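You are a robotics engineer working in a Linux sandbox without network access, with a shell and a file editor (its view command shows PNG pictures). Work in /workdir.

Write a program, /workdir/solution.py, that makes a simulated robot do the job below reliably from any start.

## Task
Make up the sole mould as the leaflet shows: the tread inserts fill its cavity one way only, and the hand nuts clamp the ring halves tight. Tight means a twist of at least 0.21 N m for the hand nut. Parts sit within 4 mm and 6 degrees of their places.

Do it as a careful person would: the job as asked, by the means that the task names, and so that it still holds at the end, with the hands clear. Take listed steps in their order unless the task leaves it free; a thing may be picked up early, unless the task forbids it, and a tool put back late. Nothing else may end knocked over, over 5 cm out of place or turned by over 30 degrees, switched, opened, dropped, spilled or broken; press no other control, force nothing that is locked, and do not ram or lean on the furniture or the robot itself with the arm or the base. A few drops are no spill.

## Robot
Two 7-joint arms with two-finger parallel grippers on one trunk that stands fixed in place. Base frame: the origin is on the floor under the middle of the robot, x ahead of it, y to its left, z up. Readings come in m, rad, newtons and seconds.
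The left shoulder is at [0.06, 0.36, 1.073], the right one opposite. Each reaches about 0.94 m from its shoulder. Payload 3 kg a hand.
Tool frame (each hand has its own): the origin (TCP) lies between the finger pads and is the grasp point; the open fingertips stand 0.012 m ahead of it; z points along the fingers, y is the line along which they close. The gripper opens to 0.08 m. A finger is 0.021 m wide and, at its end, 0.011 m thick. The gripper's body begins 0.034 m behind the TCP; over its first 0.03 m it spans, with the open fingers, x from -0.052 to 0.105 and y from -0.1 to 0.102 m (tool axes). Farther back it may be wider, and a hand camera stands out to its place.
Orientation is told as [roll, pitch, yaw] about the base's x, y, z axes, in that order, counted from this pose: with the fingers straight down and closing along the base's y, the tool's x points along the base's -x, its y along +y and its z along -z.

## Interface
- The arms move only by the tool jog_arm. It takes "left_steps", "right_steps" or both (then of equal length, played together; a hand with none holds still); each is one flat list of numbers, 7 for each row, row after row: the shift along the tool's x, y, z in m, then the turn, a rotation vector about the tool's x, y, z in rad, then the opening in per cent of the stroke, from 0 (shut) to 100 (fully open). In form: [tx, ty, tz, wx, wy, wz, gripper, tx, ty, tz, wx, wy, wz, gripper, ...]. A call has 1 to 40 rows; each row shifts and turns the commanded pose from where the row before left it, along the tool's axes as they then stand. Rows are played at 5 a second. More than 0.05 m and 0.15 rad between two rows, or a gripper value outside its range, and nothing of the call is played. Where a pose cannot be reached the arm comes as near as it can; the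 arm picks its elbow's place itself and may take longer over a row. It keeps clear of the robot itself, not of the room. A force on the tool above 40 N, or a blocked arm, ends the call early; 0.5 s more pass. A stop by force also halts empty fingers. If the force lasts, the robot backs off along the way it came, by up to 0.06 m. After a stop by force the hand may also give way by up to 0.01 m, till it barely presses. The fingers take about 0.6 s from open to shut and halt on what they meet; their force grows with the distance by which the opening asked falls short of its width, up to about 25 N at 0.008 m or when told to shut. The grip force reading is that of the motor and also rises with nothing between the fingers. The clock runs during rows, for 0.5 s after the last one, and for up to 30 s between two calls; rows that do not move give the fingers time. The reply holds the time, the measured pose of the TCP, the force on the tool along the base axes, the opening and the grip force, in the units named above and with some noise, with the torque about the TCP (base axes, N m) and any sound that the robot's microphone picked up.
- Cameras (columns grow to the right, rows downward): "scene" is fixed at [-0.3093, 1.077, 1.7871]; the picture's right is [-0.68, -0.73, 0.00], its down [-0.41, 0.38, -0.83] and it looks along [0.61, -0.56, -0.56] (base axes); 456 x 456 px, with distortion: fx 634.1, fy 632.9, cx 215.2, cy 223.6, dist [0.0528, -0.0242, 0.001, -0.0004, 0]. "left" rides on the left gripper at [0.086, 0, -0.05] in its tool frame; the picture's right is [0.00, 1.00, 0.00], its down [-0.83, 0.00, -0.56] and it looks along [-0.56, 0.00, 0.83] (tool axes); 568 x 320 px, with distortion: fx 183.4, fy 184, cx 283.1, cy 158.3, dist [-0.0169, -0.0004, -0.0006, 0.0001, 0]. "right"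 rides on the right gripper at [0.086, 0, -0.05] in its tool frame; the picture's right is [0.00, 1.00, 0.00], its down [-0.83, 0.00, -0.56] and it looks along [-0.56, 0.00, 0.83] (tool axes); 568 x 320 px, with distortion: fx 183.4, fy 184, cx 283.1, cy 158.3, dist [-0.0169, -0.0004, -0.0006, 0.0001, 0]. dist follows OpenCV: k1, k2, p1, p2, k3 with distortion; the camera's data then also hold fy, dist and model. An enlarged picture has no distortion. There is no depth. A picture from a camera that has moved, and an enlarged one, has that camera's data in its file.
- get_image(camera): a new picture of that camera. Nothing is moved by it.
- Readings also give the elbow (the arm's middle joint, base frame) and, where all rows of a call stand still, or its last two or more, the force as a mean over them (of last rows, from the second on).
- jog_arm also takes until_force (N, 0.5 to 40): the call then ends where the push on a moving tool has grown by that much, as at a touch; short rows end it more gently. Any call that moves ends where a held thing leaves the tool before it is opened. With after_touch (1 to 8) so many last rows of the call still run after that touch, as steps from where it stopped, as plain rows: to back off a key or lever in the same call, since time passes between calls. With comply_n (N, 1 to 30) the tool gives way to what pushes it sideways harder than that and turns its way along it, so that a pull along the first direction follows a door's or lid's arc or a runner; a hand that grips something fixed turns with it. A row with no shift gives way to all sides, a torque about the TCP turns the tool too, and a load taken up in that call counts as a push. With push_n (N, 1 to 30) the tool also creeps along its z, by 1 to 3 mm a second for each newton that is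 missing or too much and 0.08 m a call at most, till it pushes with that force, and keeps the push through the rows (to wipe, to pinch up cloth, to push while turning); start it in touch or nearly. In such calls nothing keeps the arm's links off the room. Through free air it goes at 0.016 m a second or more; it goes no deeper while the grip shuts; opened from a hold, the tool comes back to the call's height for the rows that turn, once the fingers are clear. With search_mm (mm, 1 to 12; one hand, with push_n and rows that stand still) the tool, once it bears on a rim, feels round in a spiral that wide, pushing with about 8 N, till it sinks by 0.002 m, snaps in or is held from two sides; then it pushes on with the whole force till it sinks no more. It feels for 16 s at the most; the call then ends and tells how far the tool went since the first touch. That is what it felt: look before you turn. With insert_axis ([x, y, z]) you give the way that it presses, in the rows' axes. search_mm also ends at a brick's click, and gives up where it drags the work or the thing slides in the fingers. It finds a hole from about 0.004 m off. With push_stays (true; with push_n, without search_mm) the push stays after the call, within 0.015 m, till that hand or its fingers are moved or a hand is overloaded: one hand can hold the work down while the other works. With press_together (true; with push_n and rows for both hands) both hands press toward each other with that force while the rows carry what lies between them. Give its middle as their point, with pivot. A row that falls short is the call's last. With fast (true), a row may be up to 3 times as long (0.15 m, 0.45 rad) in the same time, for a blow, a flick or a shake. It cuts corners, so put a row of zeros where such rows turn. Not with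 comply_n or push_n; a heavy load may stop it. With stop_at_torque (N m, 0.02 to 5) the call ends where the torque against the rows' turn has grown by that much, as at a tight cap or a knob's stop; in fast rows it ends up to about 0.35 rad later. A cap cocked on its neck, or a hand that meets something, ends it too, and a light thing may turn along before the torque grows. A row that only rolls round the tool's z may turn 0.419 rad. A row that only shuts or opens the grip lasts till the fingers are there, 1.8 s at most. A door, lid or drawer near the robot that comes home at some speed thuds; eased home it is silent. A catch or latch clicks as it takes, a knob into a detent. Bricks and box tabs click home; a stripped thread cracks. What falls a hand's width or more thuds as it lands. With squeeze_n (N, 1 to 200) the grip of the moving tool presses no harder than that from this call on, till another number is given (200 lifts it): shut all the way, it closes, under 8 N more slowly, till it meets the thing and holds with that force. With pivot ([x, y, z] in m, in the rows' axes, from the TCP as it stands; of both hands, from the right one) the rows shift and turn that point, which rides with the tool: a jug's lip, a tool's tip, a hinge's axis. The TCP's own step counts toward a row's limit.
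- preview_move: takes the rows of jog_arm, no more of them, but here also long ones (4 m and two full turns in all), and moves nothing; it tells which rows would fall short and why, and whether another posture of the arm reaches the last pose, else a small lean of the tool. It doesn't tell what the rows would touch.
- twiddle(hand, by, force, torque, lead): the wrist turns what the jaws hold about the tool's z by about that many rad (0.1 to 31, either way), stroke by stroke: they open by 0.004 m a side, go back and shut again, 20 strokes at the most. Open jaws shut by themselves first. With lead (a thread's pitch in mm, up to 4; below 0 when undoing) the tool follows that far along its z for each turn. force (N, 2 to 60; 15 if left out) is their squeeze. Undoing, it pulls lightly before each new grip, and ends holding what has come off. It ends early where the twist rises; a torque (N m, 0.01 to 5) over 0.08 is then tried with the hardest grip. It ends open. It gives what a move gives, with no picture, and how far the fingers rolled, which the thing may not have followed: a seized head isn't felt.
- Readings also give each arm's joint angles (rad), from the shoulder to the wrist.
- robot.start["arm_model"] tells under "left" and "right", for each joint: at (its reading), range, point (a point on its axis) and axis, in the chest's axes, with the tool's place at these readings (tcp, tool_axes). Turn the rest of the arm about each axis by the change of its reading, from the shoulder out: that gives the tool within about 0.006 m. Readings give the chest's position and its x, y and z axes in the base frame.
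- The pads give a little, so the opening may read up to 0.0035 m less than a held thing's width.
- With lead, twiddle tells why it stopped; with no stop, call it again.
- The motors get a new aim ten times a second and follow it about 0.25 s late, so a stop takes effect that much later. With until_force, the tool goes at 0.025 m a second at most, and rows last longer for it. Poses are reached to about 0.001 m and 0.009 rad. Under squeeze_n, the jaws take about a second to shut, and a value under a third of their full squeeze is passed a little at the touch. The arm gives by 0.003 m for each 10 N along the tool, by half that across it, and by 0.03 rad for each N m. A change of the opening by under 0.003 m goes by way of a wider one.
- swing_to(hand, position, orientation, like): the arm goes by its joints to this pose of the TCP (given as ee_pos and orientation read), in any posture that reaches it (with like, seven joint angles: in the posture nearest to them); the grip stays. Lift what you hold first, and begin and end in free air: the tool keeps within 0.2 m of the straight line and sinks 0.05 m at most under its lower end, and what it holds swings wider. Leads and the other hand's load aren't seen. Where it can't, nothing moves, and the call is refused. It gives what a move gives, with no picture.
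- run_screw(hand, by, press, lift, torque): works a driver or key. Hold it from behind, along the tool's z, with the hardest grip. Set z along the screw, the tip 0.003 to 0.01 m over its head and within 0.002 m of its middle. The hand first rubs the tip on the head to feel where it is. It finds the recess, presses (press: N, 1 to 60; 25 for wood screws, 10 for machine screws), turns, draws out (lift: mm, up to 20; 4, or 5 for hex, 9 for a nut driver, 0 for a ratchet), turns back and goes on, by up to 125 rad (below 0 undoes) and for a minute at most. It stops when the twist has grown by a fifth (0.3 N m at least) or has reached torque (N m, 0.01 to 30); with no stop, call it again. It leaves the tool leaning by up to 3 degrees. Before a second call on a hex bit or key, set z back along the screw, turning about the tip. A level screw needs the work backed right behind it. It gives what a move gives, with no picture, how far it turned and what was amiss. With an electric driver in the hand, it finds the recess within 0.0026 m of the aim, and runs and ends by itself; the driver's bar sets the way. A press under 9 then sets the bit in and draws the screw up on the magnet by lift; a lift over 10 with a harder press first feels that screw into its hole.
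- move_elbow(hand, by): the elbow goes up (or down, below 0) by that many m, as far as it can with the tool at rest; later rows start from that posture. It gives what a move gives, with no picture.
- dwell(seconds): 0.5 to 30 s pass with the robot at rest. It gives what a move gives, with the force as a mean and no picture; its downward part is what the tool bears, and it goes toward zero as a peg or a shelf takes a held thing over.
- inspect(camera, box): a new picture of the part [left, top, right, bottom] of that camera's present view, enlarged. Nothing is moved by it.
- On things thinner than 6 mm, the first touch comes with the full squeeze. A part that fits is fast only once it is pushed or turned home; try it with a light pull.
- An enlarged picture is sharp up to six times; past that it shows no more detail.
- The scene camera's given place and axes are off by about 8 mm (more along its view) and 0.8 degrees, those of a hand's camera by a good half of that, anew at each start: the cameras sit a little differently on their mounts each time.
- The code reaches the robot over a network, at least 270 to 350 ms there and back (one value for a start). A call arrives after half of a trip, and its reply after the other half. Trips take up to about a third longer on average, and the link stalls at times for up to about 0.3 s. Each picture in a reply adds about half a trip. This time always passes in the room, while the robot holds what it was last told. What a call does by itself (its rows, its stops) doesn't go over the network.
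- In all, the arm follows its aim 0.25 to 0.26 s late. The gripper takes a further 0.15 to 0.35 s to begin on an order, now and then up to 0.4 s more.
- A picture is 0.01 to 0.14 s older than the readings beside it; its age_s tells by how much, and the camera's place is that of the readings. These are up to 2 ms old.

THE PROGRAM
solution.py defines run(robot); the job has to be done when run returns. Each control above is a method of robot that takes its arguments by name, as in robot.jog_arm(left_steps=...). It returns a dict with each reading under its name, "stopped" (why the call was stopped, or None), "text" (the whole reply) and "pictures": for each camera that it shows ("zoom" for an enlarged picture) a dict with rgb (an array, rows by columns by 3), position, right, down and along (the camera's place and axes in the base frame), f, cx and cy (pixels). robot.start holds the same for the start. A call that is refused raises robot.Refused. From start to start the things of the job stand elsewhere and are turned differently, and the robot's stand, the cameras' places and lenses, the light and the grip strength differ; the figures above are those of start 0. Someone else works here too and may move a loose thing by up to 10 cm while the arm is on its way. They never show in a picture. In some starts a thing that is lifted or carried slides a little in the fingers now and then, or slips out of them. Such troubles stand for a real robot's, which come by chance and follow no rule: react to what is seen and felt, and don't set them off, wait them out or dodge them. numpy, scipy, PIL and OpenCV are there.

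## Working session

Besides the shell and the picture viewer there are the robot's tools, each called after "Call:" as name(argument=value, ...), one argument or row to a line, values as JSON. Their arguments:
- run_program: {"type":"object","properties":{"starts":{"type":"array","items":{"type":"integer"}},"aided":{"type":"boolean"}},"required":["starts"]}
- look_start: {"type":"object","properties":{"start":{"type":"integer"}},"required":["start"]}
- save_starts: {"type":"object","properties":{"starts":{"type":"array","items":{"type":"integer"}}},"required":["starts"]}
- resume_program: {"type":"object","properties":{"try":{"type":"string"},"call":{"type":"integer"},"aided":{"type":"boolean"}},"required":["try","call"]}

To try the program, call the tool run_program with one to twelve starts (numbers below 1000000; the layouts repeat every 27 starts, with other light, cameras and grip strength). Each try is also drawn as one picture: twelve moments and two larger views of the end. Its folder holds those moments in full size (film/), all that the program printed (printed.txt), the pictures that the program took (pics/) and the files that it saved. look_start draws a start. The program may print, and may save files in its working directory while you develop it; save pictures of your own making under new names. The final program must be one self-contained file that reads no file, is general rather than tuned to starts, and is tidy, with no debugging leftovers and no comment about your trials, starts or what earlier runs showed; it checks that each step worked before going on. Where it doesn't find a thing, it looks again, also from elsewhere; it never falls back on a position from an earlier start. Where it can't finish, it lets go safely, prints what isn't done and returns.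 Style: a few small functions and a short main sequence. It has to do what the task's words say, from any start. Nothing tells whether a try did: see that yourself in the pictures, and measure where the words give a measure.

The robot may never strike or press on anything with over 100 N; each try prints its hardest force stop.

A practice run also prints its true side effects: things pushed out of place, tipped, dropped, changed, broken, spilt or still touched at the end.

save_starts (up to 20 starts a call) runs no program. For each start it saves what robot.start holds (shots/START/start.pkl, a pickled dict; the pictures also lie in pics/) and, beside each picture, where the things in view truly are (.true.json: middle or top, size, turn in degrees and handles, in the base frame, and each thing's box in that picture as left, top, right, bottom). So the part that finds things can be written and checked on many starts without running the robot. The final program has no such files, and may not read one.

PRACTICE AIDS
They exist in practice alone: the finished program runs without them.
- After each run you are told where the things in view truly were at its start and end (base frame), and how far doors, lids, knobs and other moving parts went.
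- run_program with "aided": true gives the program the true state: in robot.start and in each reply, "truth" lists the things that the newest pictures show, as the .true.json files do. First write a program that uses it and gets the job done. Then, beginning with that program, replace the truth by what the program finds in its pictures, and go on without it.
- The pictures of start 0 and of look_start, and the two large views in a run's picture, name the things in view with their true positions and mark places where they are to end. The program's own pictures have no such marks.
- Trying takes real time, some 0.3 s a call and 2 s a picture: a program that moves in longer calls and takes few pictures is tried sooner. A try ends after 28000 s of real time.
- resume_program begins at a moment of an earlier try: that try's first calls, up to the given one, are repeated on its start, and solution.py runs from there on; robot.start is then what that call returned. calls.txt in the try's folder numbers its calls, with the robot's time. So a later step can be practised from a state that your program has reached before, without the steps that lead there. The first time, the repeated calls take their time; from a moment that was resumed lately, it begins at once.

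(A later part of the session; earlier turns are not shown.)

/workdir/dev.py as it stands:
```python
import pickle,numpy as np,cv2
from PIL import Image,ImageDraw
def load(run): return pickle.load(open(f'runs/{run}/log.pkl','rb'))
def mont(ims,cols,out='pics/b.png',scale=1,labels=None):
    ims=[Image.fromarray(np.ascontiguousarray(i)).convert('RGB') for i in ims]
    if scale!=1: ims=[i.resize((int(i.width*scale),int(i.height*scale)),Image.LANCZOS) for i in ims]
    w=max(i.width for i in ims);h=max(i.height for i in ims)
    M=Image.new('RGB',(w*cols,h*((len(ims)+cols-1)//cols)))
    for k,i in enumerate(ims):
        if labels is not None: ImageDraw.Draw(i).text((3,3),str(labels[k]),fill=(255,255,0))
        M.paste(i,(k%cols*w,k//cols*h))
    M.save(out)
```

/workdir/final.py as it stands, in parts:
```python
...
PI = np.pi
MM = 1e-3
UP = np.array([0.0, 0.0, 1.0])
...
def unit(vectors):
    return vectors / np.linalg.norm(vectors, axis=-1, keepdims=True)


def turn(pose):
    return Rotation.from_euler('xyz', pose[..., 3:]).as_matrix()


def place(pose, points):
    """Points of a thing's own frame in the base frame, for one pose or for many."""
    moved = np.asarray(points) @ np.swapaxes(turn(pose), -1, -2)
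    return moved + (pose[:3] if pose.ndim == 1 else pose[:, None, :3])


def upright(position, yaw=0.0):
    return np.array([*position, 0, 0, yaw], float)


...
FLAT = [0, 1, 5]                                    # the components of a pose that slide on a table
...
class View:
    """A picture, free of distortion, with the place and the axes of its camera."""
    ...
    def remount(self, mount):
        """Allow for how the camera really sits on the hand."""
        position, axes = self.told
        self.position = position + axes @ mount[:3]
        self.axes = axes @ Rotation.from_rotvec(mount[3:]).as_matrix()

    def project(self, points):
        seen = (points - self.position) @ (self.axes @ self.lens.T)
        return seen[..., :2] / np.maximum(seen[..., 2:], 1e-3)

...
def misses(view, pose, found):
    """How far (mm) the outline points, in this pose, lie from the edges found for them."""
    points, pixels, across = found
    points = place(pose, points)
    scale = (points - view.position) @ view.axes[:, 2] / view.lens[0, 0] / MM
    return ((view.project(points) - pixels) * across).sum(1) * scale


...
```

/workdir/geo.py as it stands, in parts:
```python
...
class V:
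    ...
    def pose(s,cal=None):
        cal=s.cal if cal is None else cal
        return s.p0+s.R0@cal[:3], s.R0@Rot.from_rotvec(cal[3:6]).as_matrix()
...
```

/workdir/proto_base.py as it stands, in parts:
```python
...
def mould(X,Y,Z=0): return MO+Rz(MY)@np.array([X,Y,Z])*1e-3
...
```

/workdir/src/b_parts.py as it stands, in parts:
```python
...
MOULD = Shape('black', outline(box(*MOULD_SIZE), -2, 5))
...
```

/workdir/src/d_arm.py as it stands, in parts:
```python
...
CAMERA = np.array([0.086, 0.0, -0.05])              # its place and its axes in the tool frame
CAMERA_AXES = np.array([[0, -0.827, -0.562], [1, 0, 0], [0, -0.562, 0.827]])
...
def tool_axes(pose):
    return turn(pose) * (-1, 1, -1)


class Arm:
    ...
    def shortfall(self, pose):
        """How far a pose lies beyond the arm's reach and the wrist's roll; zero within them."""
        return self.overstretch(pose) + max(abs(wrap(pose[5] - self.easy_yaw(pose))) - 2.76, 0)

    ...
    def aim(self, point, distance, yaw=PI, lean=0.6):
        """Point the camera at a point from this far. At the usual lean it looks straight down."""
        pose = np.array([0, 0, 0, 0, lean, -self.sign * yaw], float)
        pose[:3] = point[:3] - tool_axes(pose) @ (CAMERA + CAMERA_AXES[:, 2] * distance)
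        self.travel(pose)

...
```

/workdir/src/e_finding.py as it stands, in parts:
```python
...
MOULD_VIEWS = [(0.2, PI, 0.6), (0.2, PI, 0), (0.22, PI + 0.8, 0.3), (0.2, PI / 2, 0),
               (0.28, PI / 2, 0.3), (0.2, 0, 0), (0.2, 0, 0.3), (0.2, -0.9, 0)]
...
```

```bash
cd /workdir; cat src/e_finding.py src/f_handling.py; cat tail.py dv.py
```

```text
# ---------------------------------------------------------------- finding things

LEFT, MIDDLE, RIGHT = (0.68, 0.31), (0.72, 0.0), (0.66, -0.31)
FAR_LEFT, FAR_RIGHT = (0.82, 0.1), (0.8, -0.28)
MOULD_VIEWS = [(0.2, PI, 0.6), (0.2, PI, 0), (0.22, PI + 0.8, 0.3), (0.2, PI / 2, 0),
               (0.28, PI / 2, 0.3), (0.2, 0, 0), (0.2, 0, 0.3), (0.2, -0.9, 0)]


def lookouts(arm, first):
    """Places to look at in turn: the first, then the others on the arm's side, nearest first."""
    zones = [zone for zone in (LEFT, MIDDLE, RIGHT, FAR_LEFT, FAR_RIGHT)
             if zone[1] * arm.sign > -0.2 and zone != first]
    zones.sort(key=lambda zone: apart(zone, first))
    return [np.array([*zone, BENCH]) for zone in [first] + zones]


def find_mould(arm):
    """Look at the mould from several sides, which also shows how the camera sits on the hand."""
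    rough = MOULD._replace(colour='grey')
    for lookout in lookouts(arm, MIDDLE):
        arm.aim(lookout, 0.39)
        view = arm.look()
        pose = search([view], rough, upright([*lookout[:2], MOULD_TOP], -PI / 2),
                      (0.1, 0.1, 0.015, 0, 0, 0.2), 8000, 0.008)
        if contrast(view, rough, pose[None], 0.003).mean() < 0.4:
            continue
        pose[2], views = MOULD_TOP, []
        for where in MOULD_VIEWS:
            arm.aim(pose, *where)
            views.append(arm.look())
        mould, mount, miss = adjust(views, pose)
        if miss < 0.4:
            arm.mould, arm.mount = mould, mount
            return
    raise Unfinished('the mould was not found')


def on_mould(arm, millimetres):
    return compose(arm.mould, upright(np.multiply(millimetres, MM)))


def inside_mould(arm, points):
    """How far inside the mould's outline points lie; below zero outside it."""
    local = place(inverse(arm.mould), points)[..., :2]
    return (np.multiply(MOULD_SIZE, MM / 2) - abs(local)).min(-1)


def radius(part):
    return max(0.5 * np.ptp(part.edge[:, 0]) - 0.02, 0.045)


def examine_plate(arm, part, guess):
    """The pose of an insert or ring half on the bench, unless what lies there is another part."""
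    middle = place(guess, part.edge[:, :3].mean(0) * (1, 1, 0))
    view = arm.look(middle, radius(part))

    def match(shape):
        return locate([view], shape, lay_over(shape, middle, 0), (0.01, 0.01, 0, 0, 0, PI), 4000,
                      FLAT + [2])
    pose, share = match(part)
    rivals = [other for other in INSERTS if other.colour == part.colour and other is not part]
    if share > 0.5 and abs(pose[2] - BENCH) < 0.015 and all(match(r)[1] < share for r in rivals):
        return upright(view.ground(view.project(pose[None, :3]), BENCH)[0], pose[5])


def lettering(view, plug):
    """The yaw of the number on the plug's top."""
    grid = np.mgrid[-6:6:0.2, -6:6:0.2].reshape(2, -1).T * MM
    grid = grid[np.linalg.norm(grid, axis=1) < 0.0058]
    points = plug[:3] + np.c_[grid, np.full(len(grid), PLUG.edge[0, 2])]
    red = sample(view.rgb[..., 0].copy(), view.project(points)[None])[0]
    x, y = np.linalg.eigh(np.cov(grid[red >= (red.max() + np.median(red)) / 2].T))[1][:, 1]
    return np.arctan2(y, x) % PI - PI


def examine_peg(arm, part, guess):
    """The pose of an upright round part, from straight above, or None if it isn't there."""
    top = raised(guess, part.edge[0, 2])
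    arm.aim(top, 0.14)
    view = arm.look(top, 0.03)
    off = 0.003 if part is PILLAR else 0.012
    pose, share = locate([view], part, guess, (off, off, 0, 0, 0, 0), 2000, (0, 1))
    if share > 0.55:
        return upright(pose[:3], lettering(view, pose) if part is PLUG else guess[5])


def rack(view):
    """The places in the tray's rack that still hold a pillar."""
    for patch in view.patches(TRAY, TRAY_TOP):
        tray, share = locate([view], TRAY, upright(patch.mean(0), -PI / 2),
                             (0.015, 0.015, 0, 0, 0, 0.2), 4000)
        if share > 0.4:
            return [compose(tray, upright(np.multiply(foot, MM))) for foot in RACK]
    return []


def guesses(arm, part):
    """Where, off the mould, a whole picture suggests that the part may be."""
    view = arm.look()
    if part is PILLAR:
        return rack(view)
    level, top = (BENCH, 0.008) if part.seat else (TRAY_TOP, 0.018)
    middles = [patch.mean(0) - UP * top for patch in view.patches(part, level + top)]
    return [lay_over(part, middle, -PI / 2) for middle in middles if inside_mould(arm, middle) < 0]


def find(arm, part, zone):
    """The part's pose: look for it in this zone first, then in the others."""
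    for lookout in lookouts(arm, zone):
        arm.opening = 0.08
        arm.aim(lookout, 0.36 if part.seat else 0.25)
        for guess in guesses(arm, part):
            pose = (examine_plate if part.seat else examine_peg)(arm, part, guess)
            if pose is not None:
                return pose
    raise Unfinished(f'the {part.name} was not found')


def free_spot(arm):
    """A place on the mat, in easy reach, that has room for an insert."""
    arm.aim(np.array([*LEFT, BENCH]), 0.36)
    view = arm.look()
    x, y = np.mgrid[0.58:0.86:0.002, 0.15:0.53:0.002]
    grid = np.stack([x, y, np.full_like(x, BENCH)], -1)
    taken = np.uint8(~(sample(np.float32(view.mask('mat')), view.project(grid)) > 0.5))
    room = cv2.distanceTransform(1 - cv2.morphologyEx(taken, cv2.MORPH_OPEN, np.ones((7, 7))),
                                 cv2.DIST_L2, 3)
    merit = np.minimum(room * 0.002, 0.06) - 0.15 * np.hypot(2 * (x - 0.7), y - 0.32)
    return grid.reshape(-1, 3)[merit.argmax()]


def sits(arm, part, seat):
    """Whether a picture from where the hand is shows the part down in its seat."""
    view = arm.look(seat, radius(part))
    pose, share = locate([view], part, seat, NEARBY, free=FLAT if part.seat else (0, 1))
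    if part.seat and tilt(fit([view], part, pose, range(6))[0]) > 0.15:
        return False
    return share > 0.45 and apart(pose, seat) < 0.0045


# ---------------------------------------------------------------- handling

HOVER = 0.055
LEANS = np.arange(0, 0.65, 0.1)
TIGHT = 0.3                                         # N m, with a margin over the 0.21 asked for


def grip_on(part, yaw, lean):
    """The hand's pose in the part's frame. A leaning hand stands back and a little higher."""
    back = 0.01 * np.sin(lean)
    return np.r_[back * np.cos(yaw), back * np.sin(yaw), part.height + 0.4 * back, 0, lean, yaw]


def hindrance(arm, part, pose, grip):
    """How far a grip on a part in this pose is out of reach or runs a finger into the mould."""
    hand = compose(pose, grip)
    tips = place(hand, np.c_[box(0.026, part.width + 0.044), np.full(4, -0.0135)])
    overlap = np.minimum(inside_mould(arm, tips), MOULD_TOP - 0.008 - tips[:, 2])
    return arm.shortfall(hand) + max(overlap.max(), 0)


def direct_grip(arm, part, pose, seat):
    """The most upright grip that serves both here and at the seat, and how far it falls short."""
    leans = LEANS[:2] if part in INSERTS else LEANS
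    grips = [grip_on(part, yaw, lean) for lean in leans for yaw in part.yaws]
    costs = [hindrance(arm, part, pose, grip) + arm.shortfall(compose(seat, grip)) for grip in grips]
    return grips[np.argmin(costs)], min(costs)


def any_grip(arm, part, pose):
    """The handiest grip that gets an insert from where it lies."""
    def cost(grip):
        askew = abs(wrap((grip[5] - part.yaws[0]) * part.sides)) / part.sides
        return 100 * hindrance(arm, part, pose, grip) + grip[4] + 3 * askew
    return min((grip_on(part, yaw, lean) for lean in LEANS for yaw in np.arange(24) * PI / 12),
               key=cost)


def pick(arm, part, pose, grip):
    """Grip a part and lift it. Tell where it lay and how it is held."""
    arm.opening = part.width + 0.014
    hover = compose(pose, raised(grip, HOVER))
    arm.travel(hover)
    if apart(arm.pose, hover) > 0.01:
        raise Trouble('it is out of reach')
    if part.seat:
        pose, share = locate([arm.look(pose, radius(part))], part, pose)
        if share < 0.4:
            raise Trouble('it is no longer where it was seen')
    arm.go(compose(pose, raised(grip, 0.026)))
    if arm.feel(-0.026 * turn(pose)[:, 2], 2):
        arm.go(raised(arm.pose, MM))
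    short = arm.pose[2] - compose(pose, grip)[2]
    if short > 0.008:
        raise Trouble('the fingers came down on something')
    arm.set_fingers(0)
    if abs(arm.width - part.width) > 0.003:
        raise Trouble('the fingers did not close on it')
    arm.holding = True
    arm.go(raised(arm.pose, 0.02), 0.005)
    return pose, raised(grip, short)


def lower(arm, hand, depth):
    """Lower the held part into a seat, feeling for the way in. Tell whether it went in."""
    arm.travel(raised(hand, depth + 0.025))
    arm.line_up(raised(hand, depth + 0.006))
    arm.feel(-UP * (depth + 0.01), 5)
    if arm.pose[2] > hand[2] + 0.0025:
        arm.press(14, comply_n=1)
    if arm.pose[2] > hand[2] + 0.6 * depth:
        arm.press(14, search_mm=3)
    return arm.pose[2] < hand[2] + 0.6 * depth


def let_go(arm):
    """Open the fingers a little and lift them clear."""
    arm.set_fingers(max(arm.opening, arm.width + 0.006))
    arm.go(raised(arm.pose, HOVER))


def set_down(arm):
    """Lower what the hand may hold until it rests on something, and let go."""
    if arm.holding:
        arm.feel(UP * (BENCH + 0.012 - arm.pose[2]), 3)
    let_go(arm)


def set_aside(arm, part, pose, seat):
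    """Move an insert to a free spot, and turn it so that one grip takes it on to its seat."""
    def cost(goal):
        hand = arm.unwound(compose(goal, grip))
        short = arm.shortfall(hand) + direct_grip(arm, part, goal, seat)[1]
        return 100 * short + abs(hand[5] - arm.pose[5])
    spot = free_spot(arm)
    _, grip = pick(arm, part, pose, any_grip(arm, part, pose))
    goal = min((upright(spot, yaw) for yaw in np.arange(24) * PI / 12), key=cost)
    arm.travel(raised(compose(goal, grip), 0.015))
    set_down(arm)
    return goal


def screw_down(arm):
    """Turn the nut that rests on its stud until it is tight on the ring half."""
    start = arm.pose[2]
    arm.holding = False
    for _ in range(6):
        stop = arm.read(arm.robot.twiddle(hand=arm.side, by=31, lead=1.25, torque=TIGHT))
        if stop:
            break
    arm.opening = arm.width
    if 'rose to the torque' not in stop or start - arm.pose[2] < 0.004:
        raise Trouble('it did not run down and tighten')


def bring(arm, part, pose, seat):
    """Take a part from its pose to its seat, and check that it is there."""
    if part in INSERTS and (tilt(pose) > 0.05 or direct_grip(arm, part, pose, seat)[1] > 0):
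        pose = set_aside(arm, part, pose, seat)
    pose, grip = pick(arm, part, pose, direct_grip(arm, part, pose, seat)[0])
    if not lower(arm, compose(seat, grip), part.depth):
        lower(arm, compose(pose, grip), part.depth)
        let_go(arm)
        raise Trouble('it did not go in, and is back where it was')
    if part is NUT:
        screw_down(arm)
    let_go(arm)
    if part is not NUT and not sits(arm, part, seat):
        raise Trouble('it is not seen in its seat')


def put(arm, part, seat, zone):
    """Put a part in its seat. After any trouble, look for it anew and try again."""
    for _ in range(8):
        try:
            return bring(arm, part, find(arm, part, zone), seat)
        except Trouble as trouble:
            print(f'{part.name}: {trouble}')
            zone = tuple(arm.pose[:2])
            set_down(arm)
    raise Unfinished(f'the {part.name} could not be put in')


def plug_seat(arm):
    """The hole in the waist insert, as it lies now."""
    seat = on_mould(arm, WAIST.seat)
    arm.aim(seat, 0.17)
    pose, share = locate([arm.look(seat)], WAIST, seat)
    if share < 0.4:
        raise Unfinished('the waist insert is not in its seat')
    return compose(pose, upright(np.multiply(PLUG_HOLE, MM)))


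def run(robot):
    left, right = Arm(robot, 'left'), Arm(robot, 'right')
    try:
        left.park()
        find_mould(right)
        right.park()
        find_mould(left)
        for part in INSERTS:
            put(left, part, on_mould(left, part.seat), LEFT)
        left.park()
        put(right, PLUG, plug_seat(right), RIGHT)
        for foot in PILLAR_HOLES:
            put(right, PILLAR, on_mould(right, foot), RIGHT)
        right.park()
        put(left, BLUE_RING, on_mould(left, BLUE_RING.seat), FAR_LEFT)
        left.park()
        put(right, RED_RING, on_mould(right, RED_RING.seat), FAR_RIGHT)
        for stud in STUDS:
            put(right, NUT, on_mould(right, stud), RIGHT)
        right.park()
    except Unfinished as reason:
        print('Not done:', reason)


# ================================================================ development logging
import pickle as _pk, time as _time, traceback as _tb, os as _os
np.set_printoptions(precision=1, suppress=True, linewidth=220)
_LOG, _CTX, _T = [], ['start'], dict(t=0, n=0, truth=[])
_KEY={(0.044,0.059):'heel tip insert',(0.044,0.06):'heel insert',(0.058,0.072):'waist insert',(0.042,0.041):'near ball insert',(0.035,0.043):'far ball insert',(0.036,0.044):'near tread insert',(0.044,0.04):'far tread insert',(0.045,0.041):'near toe insert',(0.04,0.033):'far toe insert',(0.29,0.087):'blue ring half',(0.29,0.076):'red ring half',(0.014,0.014):'size plug'}
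def _say(*a):
    with open('trace.txt', 'a') as f: print('%4d %5.0f' % (_T['n'], _T['t']), *a, file=f)
class _Proxy:
    def __init__(s, r): s._r = r; s.start = r.start; s.Refused = r.Refused
    def __getattr__(s, name):
        f = getattr(s._r, name)
        def call(**k):
            r = f(**k); _T['n'] += 1; _T['t'] = r.get('time_s', _T['t']); _T['last'] = r
            if 'left the tool' in r['text']: _T['slip'] = r['text']
            if r.get('truth'): _T['truth'] = r['truth']
            for l in r['text'].split('\n'):
                if name not in ('get_image', 'inspect') and l.strip() and not l.startswith(('left_', 'right_', 'time_s', 'chest', 'stops so far', 'strokes', 'fingers rolled')) and 'joints allow' not in l and 'as much as was asked' not in l: _say('   !!', l[:170])
            if name in ('get_image', 'inspect'):
                pic = dict(list(r['pictures'].values())[0]); pic['rgb'] = cv2.imencode('.png', pic['rgb'])[1]
                _LOG.append(dict(n=_T['n'], tag=' > '.join(_CTX[1:]), side=k['camera'], pic=pic, truth=r.get('truth')))
            return r
        return call
def _f(p): return 'None' if p is None else '(%.1f %.1f %.1f | %.1f %.1f %.1f)' % (*(p[:3] * 1e3), *np.degrees(p[3:]))
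def _trace(name, show=None):
    f = globals()[name]
    def g(*a, **k):
        part = next((x for x in a if isinstance(x, Part)), None)
        _CTX.append(name + (':' + part.name if part else ''))
        try:
            r = f(*a, **k)
            if show: _say('  ' * len(_CTX) + _CTX[-1], show(r, *a))
            return r
        except Trouble as e:
            if not getattr(e, 'said', 0): e.said = 1; _say('  ' * len(_CTX) + _CTX[-1], 'TROUBLE', e, _f(a[0].pose), 'w %.1f' % (a[0].width * 1e3))
            raise
        finally: _CTX.pop()
    globals()[name] = g
def _truth(part):
    return [(t['centre'], t['yaw'], t['tilt']) for t in _T['truth'] if _KEY.get(tuple(t['size'][:2]), t['name']) == part.name]
_locate = locate
def locate(views, shape, pose, *a, **k):
    r = _locate(views, shape, pose, *a, **k)
    _LOG[-1].setdefault('fits', []).append((getattr(shape, 'name', shape.colour), pose.copy(), r[0].copy(), r[1]))
    if not _CTX[-1].startswith('examine_plate'): _say('  ' * len(_CTX) + '  locate', getattr(shape, 'name', ''), _f(np.r_[r[0][:3] - pose[:3], wrap(r[0][3:] - pose[3:])]), 'q %.2f' % r[1])
    return r
_look = Arm.look
def look(s, *a, **k):
    v = _look(s, *a, **k); _LOG[-1].update(pose=s.pose.copy(), mount=s.mount.copy(), mould=s.mould, gain=balance(s.whole['rgb']), width=s.width); return v
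Arm.look = look
for _n in ('feel', 'press'):
    def _mk(n):
        f = getattr(Arm, n)
        def g(s, *a, **k):
            r = f(s, *a, **k)
            if _CTX[-1] == 'lower': _say('  ' * len(_CTX) + '  ' + n, k, (s.pose[:3] - _T['hand'][:3]) * 1e3, 'F', np.array(_T['last'][s.side + '_contact_force']))
            return r
        return g
    setattr(Arm, _n, _mk(_n))
_lower = lower
def lower(arm, hand, depth): _T['hand'] = hand; return _lower(arm, hand, depth)
_line_up = Arm.line_up
def line_up(s, goal):
    _line_up(s, goal)
    if s.width > 0.025: _CTX.append('inhand'); p = s.pose.copy(); s.look(raised(s.pose, -0.015), 0.2 if s.width > 0.04 else 0.035); s.pose = p; _CTX.pop()
Arm.line_up = line_up
_set_down = set_down
def set_down(arm):
    _set_down(arm)
    if _CTX[-1].startswith('put') and 'left the tool' in str(_T.get('slip')):
        _T['slip'] = None; _CTX.append('slip'); p = np.r_[arm.pose[:2], 0.76]; arm.opening = 0.08
        for w in ((0.2, PI, 0.6), (0.2, PI, 0.1), (0.2, PI / 2, 0.1)):
            arm.aim(p, *w); arm.look(); arm.look(p, 0.08)
        _say('   SLIP', [(t['name'], t['centre'], t['yaw'], t['tilt']) for t in _T['truth'] if t['tilt'] or apart(t['centre'], p) < 0.07]); _CTX.pop()
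_trace('find_mould', lambda r, arm: _f(arm.mould) + ' mount ' + str(arm.mount * 1e3))
_trace('find', lambda r, arm, part, *a: _f(r) + ' ' + str(_truth(part) if part is not PILLAR else ''))
_trace('examine_plate', lambda r, *a: ' '.join('%.2f' % x[3] for x in _LOG[-1].get('fits', [])))
_trace('examine_peg'); _trace('free_spot', lambda r, *a: r * 1e3)
_trace('pick', lambda r, arm, part, pose, grip: 'grip ' + _f(r[1]) + ' short %.1f w %.1f' % ((r[1][2] - grip[2]) * 1e3, arm.width * 1e3))
_trace('lower'); _trace('set_aside', lambda r, *a: _f(r))
_trace('sits', lambda r, arm, part, seat: str(r) + ' ' + str(_truth(part) if part is not PILLAR else ''))
_trace('screw_down', lambda r, arm: _f(arm.pose)); _trace('plug_seat', lambda r, arm: _f(r)); _trace('bring'); _trace('put', lambda *a: 'DONE')
_run = run
def run(robot):
    try: _run(_Proxy(robot))
    except BaseException: _say(_tb.format_exc()); raise
    finally: _pk.dump(_LOG, open('log.pkl', 'wb'))
import sys,time,glob,pickle
exec(open('final.py').read())
from dev import mont
np.set_printoptions(precision=2,suppress=True,linewidth=200)
def load(run):
    L=pickle.load(open(glob.glob(f'runs/{run}*/log.pkl')[0],'rb'))
    for l in L: l['pic']['rgb']=cv2.imdecode(l['pic']['rgb'],1)
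    return L
def view(l): return View(l['pic'],l['mount'],l['gain'])
SH={p.name:p for p in INSERTS+[BLUE_RING,RED_RING,PLUG,PILLAR,NUT]}
def draw(v,shape=None,pose=None,im=None,col=(255,0,255)):
    im=np.uint8(v.rgb.clip(0,255)) if im is None else im
    if shape is not None:
        for u in v.project(place(pose,shape.edge[:,:3])):
            if abs(u).max()<5000: cv2.circle(im,(int(round(u[0])),int(round(u[1]))),1,col,-1)
    return im
def show(L,cols=3,scale=1):
    ims=[]
    for l in L:
        v=view(l); im=draw(v)
        for n,p0,p,q in l.get('fits',[])[:1]:
            if n in SH: draw(v,SH[n],p,im)
        ims.append(im)
    mont(ims,cols,scale=scale,labels=['%d %s %s'%(l['n'],l['tag'][-70:],' '.join('%.2f'%f[3] for f in l.get('fits',[]))) for l in L])
KEY={(0.044,0.059):0,(0.044,0.06):1,(0.058,0.072):2,(0.042,0.041):8,(0.035,0.043):7,(0.036,0.044):6,(0.044,0.04):5,(0.045,0.041):4,(0.04,0.033):3,(0.29,0.087):9,(0.29,0.076):10,(0.014,0.014):11}
CEN=[(-99,1.4),(-62.7,.3),(-17.5,-1.4),(101.2,23.6),(99.7,-9.2),(63.1,23.8),(63.5,-14.4),(25.6,20.4),(25.4,-18),(0,-32),(0,37.7)]
PARTS=INSERTS+[BLUE_RING,RED_RING,PLUG]
def true_pose(l,i):
    for t in l['truth'] or []:
        if KEY.get(tuple(t['size'][:2]))==i:
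            p=upright([*t['centre'][:2],t['centre'][2]-t['size'][2]/2],np.radians(t['yaw']))
            if abs(p[2]-0.74)<0.002: p[2]=0.74
            if i<11: p[:3]=place(p,np.r_[np.subtract(PARTS[i].seat[:2],CEN[i]),0]*MM)
            return p
if __name__=='__main__':
    L=load(sys.argv[1]); a,b=int(sys.argv[2]),int(sys.argv[3]); pat=sys.argv[4] if len(sys.argv)>4 else ''
    import re
    S=[l for l in L if a<=l['n']<=b and re.search(pat,l['tag'])][:24]; show(S,3 if len(S)<=12 else 4,1 if len(S)<=12 else 0.8)
```

View /workdir/start0/pics/000_scene.png

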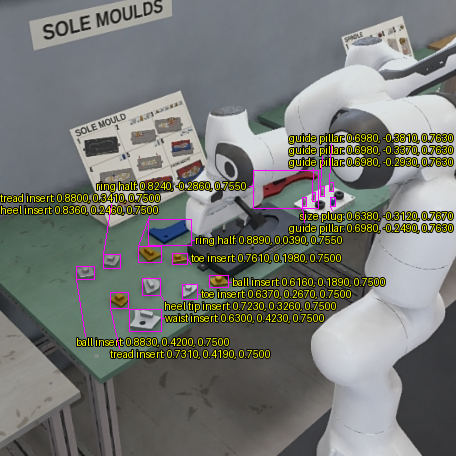

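```bash
cd /workdir; ls runs/023_start3 runs/023_start3/film; cat runs/023_start3/trace.txt | cut -c1-220 | head -80; cat runlog.txt | tail -20
```

```text
runs/023_start3:
calls.txt
film
film.png
log.pkl
pics
printed.txt
solution.py
trace.txt

runs/023_start3/film:
00_0s.png
01_16s.png
02_30s.png
03_46s.png
04_59s.png
05_71s.png
06_85s.png
07_102s.png
08_117s.png
09_137s.png
10_153s.png
11_170s.png
  29    46     find_mould (689.3 -0.4 770.0 | 0.0 0.0 -90.2) mount [ 1.2  1.6  0.9 -0.8  0.1  0.8]
  58    94     find_mould (689.8 0.7 770.0 | 0.0 0.0 -89.8) mount [-8.8  3.2 -1.5 -4.8 -1.6 -0. ]
  62   103         examine_plate:heel tip insert 0.95 0.24 0.23 0.33 0.27
  62   103       find:heel tip insert (730.0 322.1 740.0 | 0.0 0.0 93.1) [([0.729, 0.318, 0.75], 93.0, 0)]
  65   109           locate heel tip insert (-2.8 -1.5 0.0 | 0.0 0.0 0.2) q 0.65
  70   121         pick:heel tip insert grip (0.0 0.0 22.3 | 0.0 0.0 90.0) short 2.8 w 10.5
  78   135         lower TROUBLE it slipped out of the fingers (692.2 96.6 811.0 | -0.2 -0.1 0.1) w 0.3
  84   145         examine_plate:heel tip insert 0.28
  85   145         examine_plate:heel tip insert 0.25
  86   145         examine_plate:heel tip insert 0.36
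  87   145         examine_plate:heel tip insert 0.28
  88   145         examine_plate:heel tip insert 0.13
  92   152         examine_plate:heel tip insert 0.32
  93   152         examine_plate:heel tip insert 0.21
  94   152         examine_plate:heel tip insert 0.40
  95   152         examine_plate:heel tip insert 0.21
  99   159         examine_plate:heel tip insert 0.26
 100   159         examine_plate:heel tip insert 0.21
 101   159         examine_plate:heel tip insert 0.36
 105   166         examine_plate:heel tip insert 0.21
 106   166         examine_plate:heel tip insert 0.23
 107   166         examine_plate:heel tip insert 0.25
 108   166         examine_plate:heel tip insert 0.16
```

```bash
cd /workdir; grep -n "" runs/023_start1/trace.txt | sed -n '/plug_seat/,$p' | cut -d: -f2- | cut -c1-170 | head -70; head -3 runs/023_start1/trace.txt
```

```text
 341   607     plug_seat (690.6 29.3 760.0 | 0.0 0.0 -90.5)
 350   620           locate size plug (-4.9 -0.2 0.0 | 0.0 0.0 0.0) q 1.00
 350   620       find:size plug (645.9 -320.8 756.0 | 0.0 0.0 -82.0) [([0.645, -0.32, 0.767], -83.0, 0)]
 357   636         pick:size plug grip (0.0 0.0 21.2 | 0.0 0.0 180.0) short -1.8 w 12.8
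 369   653           feel {} [0.2 1.7 9.8] F [0.1 0.  0.4]
 370   656           press {'comply_n': 1} [ 0.8  1.7 10.3] F [ 0.1  0.6 13.4]
 371   660    !! the right tool went since the first touch: [-0.0033, -0.0001, -0.0095]
 371   660    !! stopped in row 12 (right hand): it sank and bears again, or is held from two sides; the commanded pose is now the measured one
 371   660           press {'search_mm': 3} [-2.   1.   1.6] F [ 0.3 -1.1  1.2]
 374   663           locate size plug (-0.4 -0.0 0.0 | 0.0 0.0 -9.0) q 0.93
 374   663         sits:size plug True [([0.689, 0.031, 0.771], -91.0, 0)]
 374   663     put:size plug DONE
 378   670         locate  (4.3 6.2 0.0 | 0.0 0.0 0.6) q 0.75
 381   674           locate guide pillar (1.0 -1.1 0.0 | 0.0 0.0 0.0) q 1.00
 381   674       find:guide pillar (699.5 -249.1 744.0 | 0.0 0.0 -89.4) 
 388   689         pick:guide pillar grip (0.0 -3.9 36.1 | 0.0 22.9 -90.0) short 0.5 w 8.7
 404   714           feel {} [ 0.6 -0.6 -0.2] F [ 1.  -0.6 -0.1]
 407   716           locate guide pillar (2.4 0.5 0.0 | 0.0 0.0 6.7) q 0.68
 407   716         sits:guide pillar True 
 407   716     put:guide pillar DONE
 410   723         locate  (4.1 5.7 0.0 | 0.0 0.0 0.4) q 0.91
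 413   728           locate guide pillar (1.9 7.9 0.0 | 0.0 0.0 0.0) q 0.00
 417   732           locate guide pillar (1.8 -0.0 0.0 | 0.0 0.0 0.0) q 1.00
 417   732       find:guide pillar (699.7 -292.5 744.0 | 0.0 0.0 -89.6) 
 424   751         pick:guide pillar grip (0.0 0.0 32.0 | 0.0 0.0 -90.0) short -2.0 w 9.2
 436   768           feel {} [-1.1  0.3 15.3] F [-0.7 -0.5 -1.6]
 437   771           press {'comply_n': 1} [ 2.8  1.1 14.2] F [ 2.   0.4 14.3]
 438   777    !! the right tool went since the first touch: [0.0023, -0.0002, -0.0159]
 438   777    !! stopped in row 12 (right hand): it sank and bears again, or is held from two sides; the commanded pose is now the measured one
 438   777           press {'search_mm': 3} [ 3.7  1.6 -1.8] F [ 0.1 -1.4  1.8]
 441   780           locate guide pillar (7.9 0.9 0.0 | 0.0 0.0 -4.9) q 0.32
 441   780         sits:guide pillar False 
 441   780       bring:guide pillar TROUBLE it is not seen in its seat (634.6 125.2 838.4 | -0.3 1.4 180.3) w 14.9
 446   786         locate  (11.7 -10.4 0.0 | 0.0 0.0 0.5) q 0.52
 449   789           locate guide pillar (2.4 2.2 0.0 | 0.0 0.0 0.0) q 0.00
 453   793           locate guide pillar (-3.9 -4.0 0.0 | 0.0 0.0 0.0) q 0.00
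 457   797           locate guide pillar (6.3 5.1 0.0 | 0.0 0.0 0.0) q 0.27
 461   800           locate guide pillar (4.1 -1.9 0.0 | 0.0 0.0 0.0) q 0.00
 465   804         locate  (1.6 -16.3 0.0 | 0.0 0.0 0.7) q 0.41
 468   809           locate guide pillar (6.0 -1.4 0.0 | 0.0 0.0 0.0) q 0.00
 472   813           locate guide pillar (2.8 4.9 0.0 | 0.0 0.0 0.0) q 0.00
 476   817           locate guide pillar (-3.9 -1.2 0.0 | 0.0 0.0 0.0) q 1.00
 476   817       find:guide pillar (698.6 -336.8 744.0 | 0.0 0.0 -89.3) 
 483   833         pick:guide pillar grip (0.0 0.0 33.5 | 0.0 0.0 -90.0) short -0.5 w 8.9
 495   851           feel {} [ 0.  -0.2 35.6] F [-0.3  0.2  0.8]
 496   854           press {'comply_n': 1} [ 2.4  0.5 35.4] F [ 1.2 -1.3 15.1]
 497   871    !! the right tool went since the first touch: [0.0003, -0.0027, -0.0008]
 497   871           press {'search_mm': 3} [ 1.7 -1.9 35.6] F [0.6 1.2 7.5]
 513   896           feel {} [-0.5 -0.3 -1.9] F [ 0.4 -0.2  0.4]
 515   899       bring:guide pillar TROUBLE it did not go in, and is back where it was (698.6 -336.4 828.2 | 0.1 -0.1 180.1) w 15.1
 520   904         locate  (3.5 5.6 0.0 | 0.0 0.0 0.5) q 0.82
 523   908           locate guide pillar (3.1 -5.6 0.0 | 0.0 0.0 0.0) q 0.00
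 527   912           locate guide pillar (-6.2 5.2 0.0 | 0.0 0.0 0.0) q 0.00
 531   916           locate guide pillar (-1.9 -0.9 0.0 | 0.0 0.0 0.0) q 1.00
 531   916       find:guide pillar (698.7 -337.6 744.0 | 0.0 0.0 -89.5) 
 538   933         pick:guide pillar grip (0.0 0.0 31.8 | 0.0 0.0 -90.0) short -2.2 w 8.8
 550   951           feel {} [-0.4 -1.4 36.8] F [0.2 0.4 0.1]
 551   954           press {'comply_n': 1} [-0.2 -1.  36.4] F [-1.6 -0.8 13.4]
 552   971    !! the right tool went since the first touch: [0.0002, -0.0028, -0.0009]
 552   971           press {'search_mm': 3} [ 1.4 -3.7 35.6] F [0.5 0.3 7.2]
 568   993           feel {} [ 0.4  0.6 10.7] F [-0.3  0.8  0.5]
 569   996           press {'comply_n': 1} [ 0.7  0.1 -1.6] F [ 0.6 -0.6 13.3]
 571  1000       bring:guide pillar TROUBLE it did not go in, and is back where it was (700.7 -338.1 821.9 | 0.1 -0.4 180.5) w 15.1
 576  1006         locate  (3.1 4.9 0.0 | 0.0 0.0 0.5) q 0.47
 579  1009           locate guide pillar (1.1 -4.8 0.0 | 0.0 0.0 0.0) q 0.00
 583  1013           locate guide pillar (-5.7 -0.7 0.0 | 0.0 0.0 0.0) q 0.00
 587  1017           locate guide pillar (-1.7 -0.2 0.0 | 0.0 0.0 0.0) q 1.00
 587  1017       find:guide pillar (698.0 -338.6 744.0 | 0.0 0.0 -89.5) 
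 594  1032         pick:guide pillar grip (0.0 0.0 33.5 | 0.0 0.0 -90.0) short -0.5 w 9.2
 606  1050           feel {} [-0.6  0.9 37.2] F [-0.5  0.   1.7]
  29    44     find_mould (691.2 -0.2 770.0 | 0.0 0.0 -89.5) mount [-4.2 -1.2 -3.1 -2.3  2.2 -8.3]
  58    91     find_mould (689.4 -0.5 770.0 | 0.0 0.0 -90.2) mount [-2.3  3.   6.  -1.4  0.9  4.9]
  62   101         examine_plate:heel tip insert 0.93 0.00 0.00 0.32 0.27
```

```bash
cd /workdir; python3 dv.py 023_start1 30 58; cat dev.py | head -30
```

```text
import pickle,numpy as np,cv2
from PIL import Image,ImageDraw
def load(run): return pickle.load(open(f'runs/{run}/log.pkl','rb'))
def mont(ims,cols,out='pics/b.png',scale=1,labels=None):
    ims=[Image.fromarray(np.ascontiguousarray(i)).convert('RGB') for i in ims]
    if scale!=1: ims=[i.resize((int(i.width*scale),int(i.height*scale)),Image.LANCZOS) for i in ims]
    w=max(i.width for i in ims);h=max(i.height for i in ims)
    M=Image.new('RGB',(w*cols,h*((len(ims)+cols-1)//cols)))
    for k,i in enumerate(ims):
        if labels is not None: ImageDraw.Draw(i).text((3,3),str(labels[k]),fill=(255,255,0))
        M.paste(i,(k%cols*w,k//cols*h))
    M.save(out)
```

View /workdir/pics/b.png

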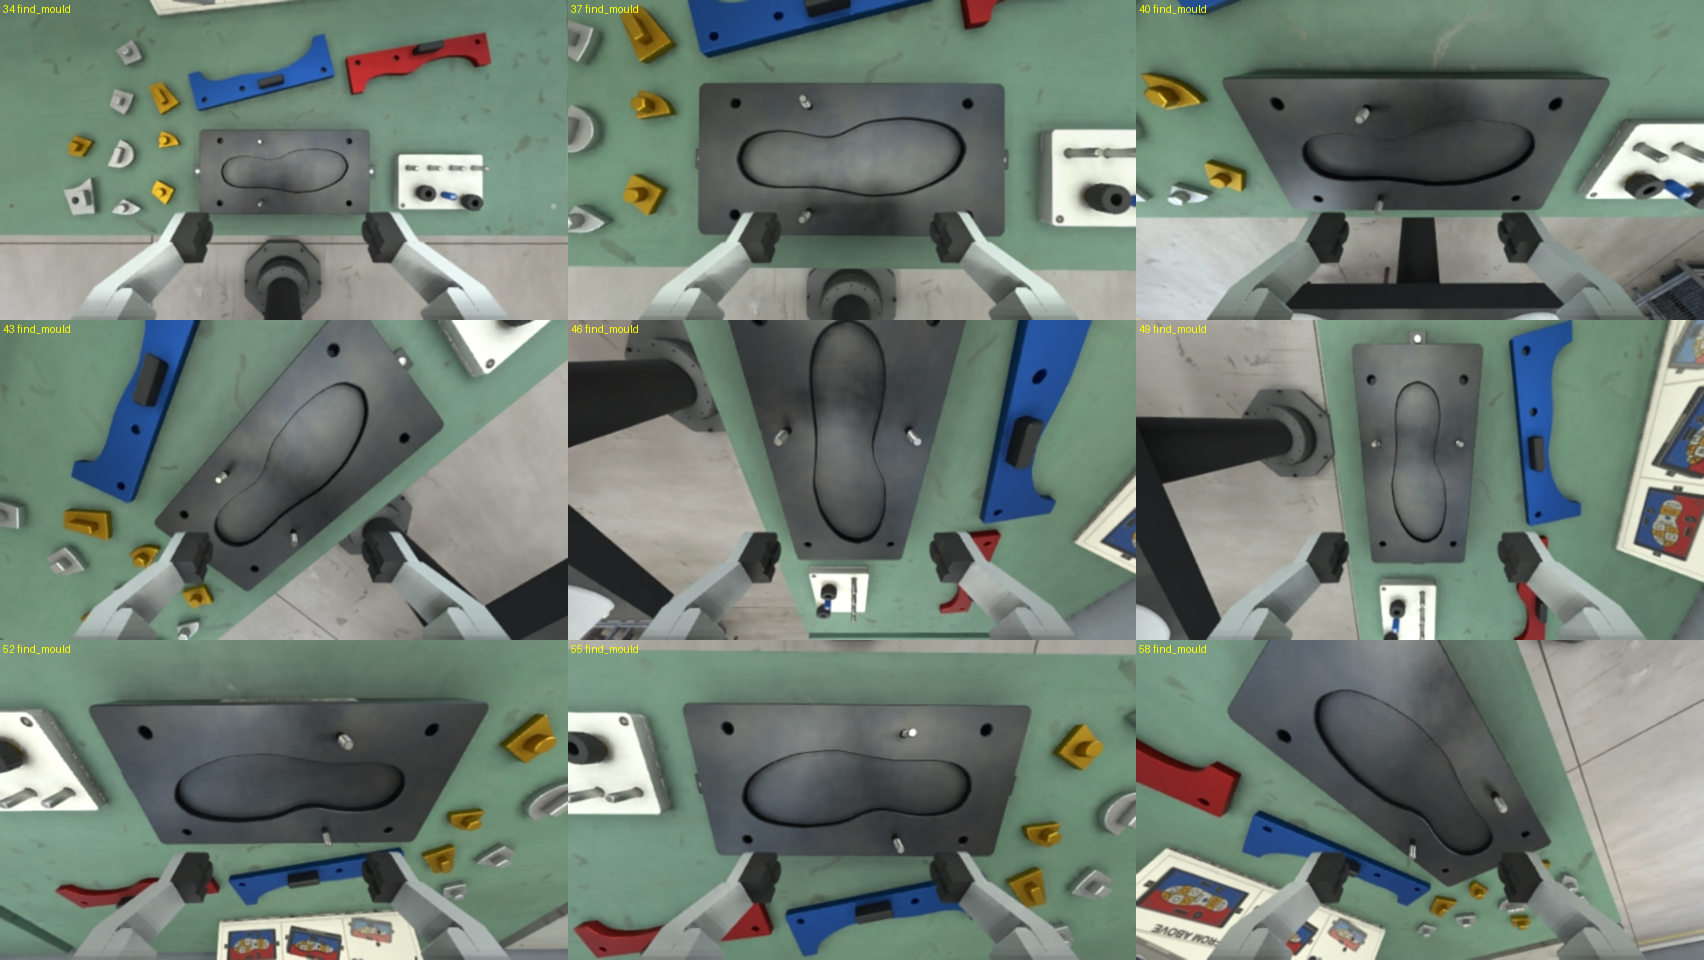

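```bash
cd /workdir; cat > t17.py <<'EOF'
from dv import *
class A(Arm):
    def __init__(s,side):
        s.side,s.sign=side,1 if side=='left' else -1; s.shoulder=np.array([0.06,0.36*s.sign,1.073])
    def travel(s,p): s.pose=p
def cov(views,side):
    a=A(side); mould=upright([.69,0,.77],-PI/2); J=[];n=len(views); sf=[]
    for k,(off,*w) in enumerate(views):
        a.aim(place(mould,[off,0,0]),*w); ax=tool_axes(a.pose); sf.append(a.shortfall(a.pose))
        C=ax@CAMERA_AXES; pos=a.pose[:3]+ax@CAMERA
        pic=dict(f=183.4,cx=284,cy=160,rgb=np.zeros((320,568,3)),position=pos,right=C[:,0],down=C[:,1],along=C[:,2])
        v=View(pic,np.zeros(6),np.ones(3))
        P=place(mould,MOULD.edge[:,:3]);N=MOULD.edge[:,3:]@turn(mould).T
        u=v.project(P); ok=(((P-pos)*N).sum(1)>0)&(u[:,0]>5)&(u[:,0]<563)&(u[:,1]>5)&(u[:,1]<315)&~((u[:,1]>208)&(abs(u[:,0]-284)>65))
        al=unit(v.project(P+np.cross(UP,N)*MM)-u); ac=al[:,::-1]*(-1,1)
        found=(MOULD.edge[ok,:3],u[ok],ac[ok])
        def res(x):
            m=mould.copy();m[FLAT]+=x[6:9]; v.remount(x[:6]+np.r_[0,0,0,x[12:15]]); v.position=v.position+x[9:12]; return misses(v,m,found)
        j=np.array([(res(np.eye(15)[i]*1e-5)-res(np.zeros(15)))/1e-5 for i in range(15)]).T/0.6
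        F=np.zeros((len(j),9+6*n));F[:,:9]=j[:,:9];F[:,9+6*k:15+6*k]=j[:,9:];J.append(F)
    pr=np.diag(np.r_[[1/.003]*3,[1/.005]*3,0,0,0,np.tile([1/.0006]*3+[1/.0012]*3,n)])
    J=np.vstack(J+[pr]); C=np.linalg.inv(J.T@J); s=np.sqrt(np.diag(C))[:9]*1e3
    return s,max(sf)
old=[(0,*w) for w in MOULD_VIEWS]
print(cov(old,'left'))
for name,V in dict(
 a=[(-.12,0.2,PI,0.6),(.12,0.2,PI,0.6),(.12,0.2,PI,0),(-.12,.2,PI,0),(0,0.22,PI+0.8,0.3),(0,0.2,PI/2,0),(0,0.28,PI/2,0.3),(-.1,0.2,0,0),(.1,0.2,0,0.3),(0,0.2,-0.9,0)],
 b=[(-.15,0.2,PI,0.6),(.15,0.2,PI,0.6),(.15,0.2,PI,0),(-.15,.2,PI,0),(0,0.22,PI+0.8,0.3),(0,0.2,PI/2,0),(0,0.28,PI/2,0.3),(-.15,0.2,0,0),(.15,0.2,0,0.3),(0,0.2,-0.9,0)],
 c=[(-.15,0.2,PI,0.6),(.15,0.2,PI,0.6),(.15,0.2,PI,0),(-.15,.2,PI,0),(0,0.2,PI/2,0),(0,0.28,PI/2,0.3),(-.15,0.2,0,0),(.15,0.2,0,0.3)],
 d=[(-.13,0.17,PI,0.6),(.13,0.17,PI,0.6),(.13,0.2,PI,0),(-.13,.2,PI,0),(0,0.22,PI+0.8,0.3),(0,0.2,PI/2,0),(0,0.28,PI/2,0.3),(-.13,0.2,0,0),(.13,0.2,0,0.3),(0,0.2,-0.9,0)],
 ).items():
    for side in ('left','right'): print(name,side,cov(V,side))
EOF
python3 t17.py; grep -h find_mould runs/02*/trace.txt
```

```text
(array([0.45, 0.28, 0.22, 0.75, 1.67, 3.15, 0.23, 0.25, 3.48]), 0)
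a left (array([0.25, 0.26, 0.2 , 0.72, 0.77, 1.82, 0.22, 0.22, 1.87]), np.float64(0.04117419721855364))
a right (array([0.25, 0.27, 0.2 , 0.73, 0.77, 1.83, 0.22, 0.22, 1.88]), np.float64(0.013438985320327501))
b left (array([0.27, 0.31, 0.21, 0.94, 0.92, 1.74, 0.22, 0.21, 1.84]), np.float64(0.06940099434885194))
b right (array([0.27, 0.31, 0.21, 0.95, 0.92, 1.75, 0.22, 0.21, 1.85]), np.float64(0.0314937604060358))
c left (array([0.3 , 0.38, 0.24, 1.17, 0.96, 1.8 , 0.27, 0.25, 1.89]), np.float64(0.06940099434885194))
c right (array([0.3 , 0.38, 0.24, 1.17, 0.96, 1.81, 0.27, 0.25, 1.9 ]), np.float64(0.0314937604060358))
d left (array([0.28, 0.29, 0.21, 0.87, 0.96, 1.86, 0.22, 0.22, 1.98]), np.float64(0.05787193095757259))
d right (array([0.28, 0.29, 0.21, 0.88, 0.96, 1.87, 0.22, 0.22, 1.99]), np.float64(0.01937940651719139))
    find_mould(right)
  File "solution.py", line 541, in find_mould
  29    45     find_mould (690.8 -0.4 770.0 | 0.0 0.0 -90.0) mount [-3.6 -1.  -2.9 -2.9 -0.8  0.3]
  58    93     find_mould (690.0 -0.4 770.0 | 0.0 0.0 -90.1) mount [-2.7  3.1  5.6 -1.9  0.2  2.8]
  29    44     find_mould (691.2 -0.2 770.0 | 0.0 0.0 -89.5) mount [-4.2 -1.2 -3.1 -2.3  2.2 -8.3]
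  58    91     find_mould (689.4 -0.5 770.0 | 0.0 0.0 -90.2) mount [-2.3  3.   6.  -1.4  0.9  4.9]
  29    46     find_mould (689.3 -0.4 770.0 | 0.0 0.0 -90.2) mount [ 1.2  1.6  0.9 -0.8  0.1  0.8]
  58    94     find_mould (689.8 0.7 770.0 | 0.0 0.0 -89.8) mount [-8.8  3.2 -1.5 -4.8 -1.6 -0. ]
```

```bash
cd /workdir; cat >> t17.py <<'EOF'
print()
a=A('left'); mould=upright([.69,0,.77],-PI/2)
for w in [(0.2,PI,0.6),(0.2,PI,0),(0.2,PI,0.3),(0.22,PI+0.8,0.3),(0.2,PI/2,0),(0.28,PI/2,0.3),(0.2,0,0),(0.2,0,0.3),(0.2,-0.9,0)]:
    out=[]
    for off in (-.15,-.1,-.05,0,.05,.1,.15):
        a.aim(place(mould,[off,0,0]),*w); out.append(a.shortfall(a.pose)*1e3)
    print(np.round(w,1),np.array(out), a.pose[2])
V=[(-.12,0.2,PI,0.6),(.12,0.2,PI,0.6),(.05,0.22,PI+0.8,0.3),(0,0.2,PI,0),(-.12,.2,PI,0),(0,0.2,PI/2,0),(0,0.28,PI/2,0.3),(-.12,0.2,0,0),(.12,0.2,0,0.3),(0,0.2,-0.9,0)]
print(cov(V,'left'))
EOF
python3 t17.py | tail -10
```

```text
[0.2 3.1 0.6] [0. 0. 0. 0. 0. 0. 0.] 0.8801502912582058
[0.2 3.1 0. ] [ 0.    0.    0.    0.    0.    1.8  31.49] 0.8854
[0.2 3.1 0.3] [0. 0. 0. 0. 0. 0. 0.] 0.8880475643009543
[0.2 3.9 0.3] [76.55  6.56  0.    0.    0.    0.    0.  ] 0.9071704769539652
[0.2 1.6 0. ] [0. 0. 0. 0. 0. 0. 0.] 0.8854
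[0.3 1.6 0.3] [ 0.    0.    0.    0.    0.   17.57 49.79] 0.9645392149129982
[0.2 0.  0. ] [0. 0. 0. 0. 0. 0. 0.] 0.8854
[0.2 0.  0.3] [ 0.    0.    0.    0.   15.04 41.17 69.4 ] 0.8880475643009543
[ 0.2 -0.9  0. ] [ 0.   0.   0.   0.   0.   0.  11.5] 0.8854
(array([0.26, 0.27, 0.2 , 0.73, 0.77, 1.79, 0.22, 0.22, 1.84]), np.float64(0.05222500698812704))
```

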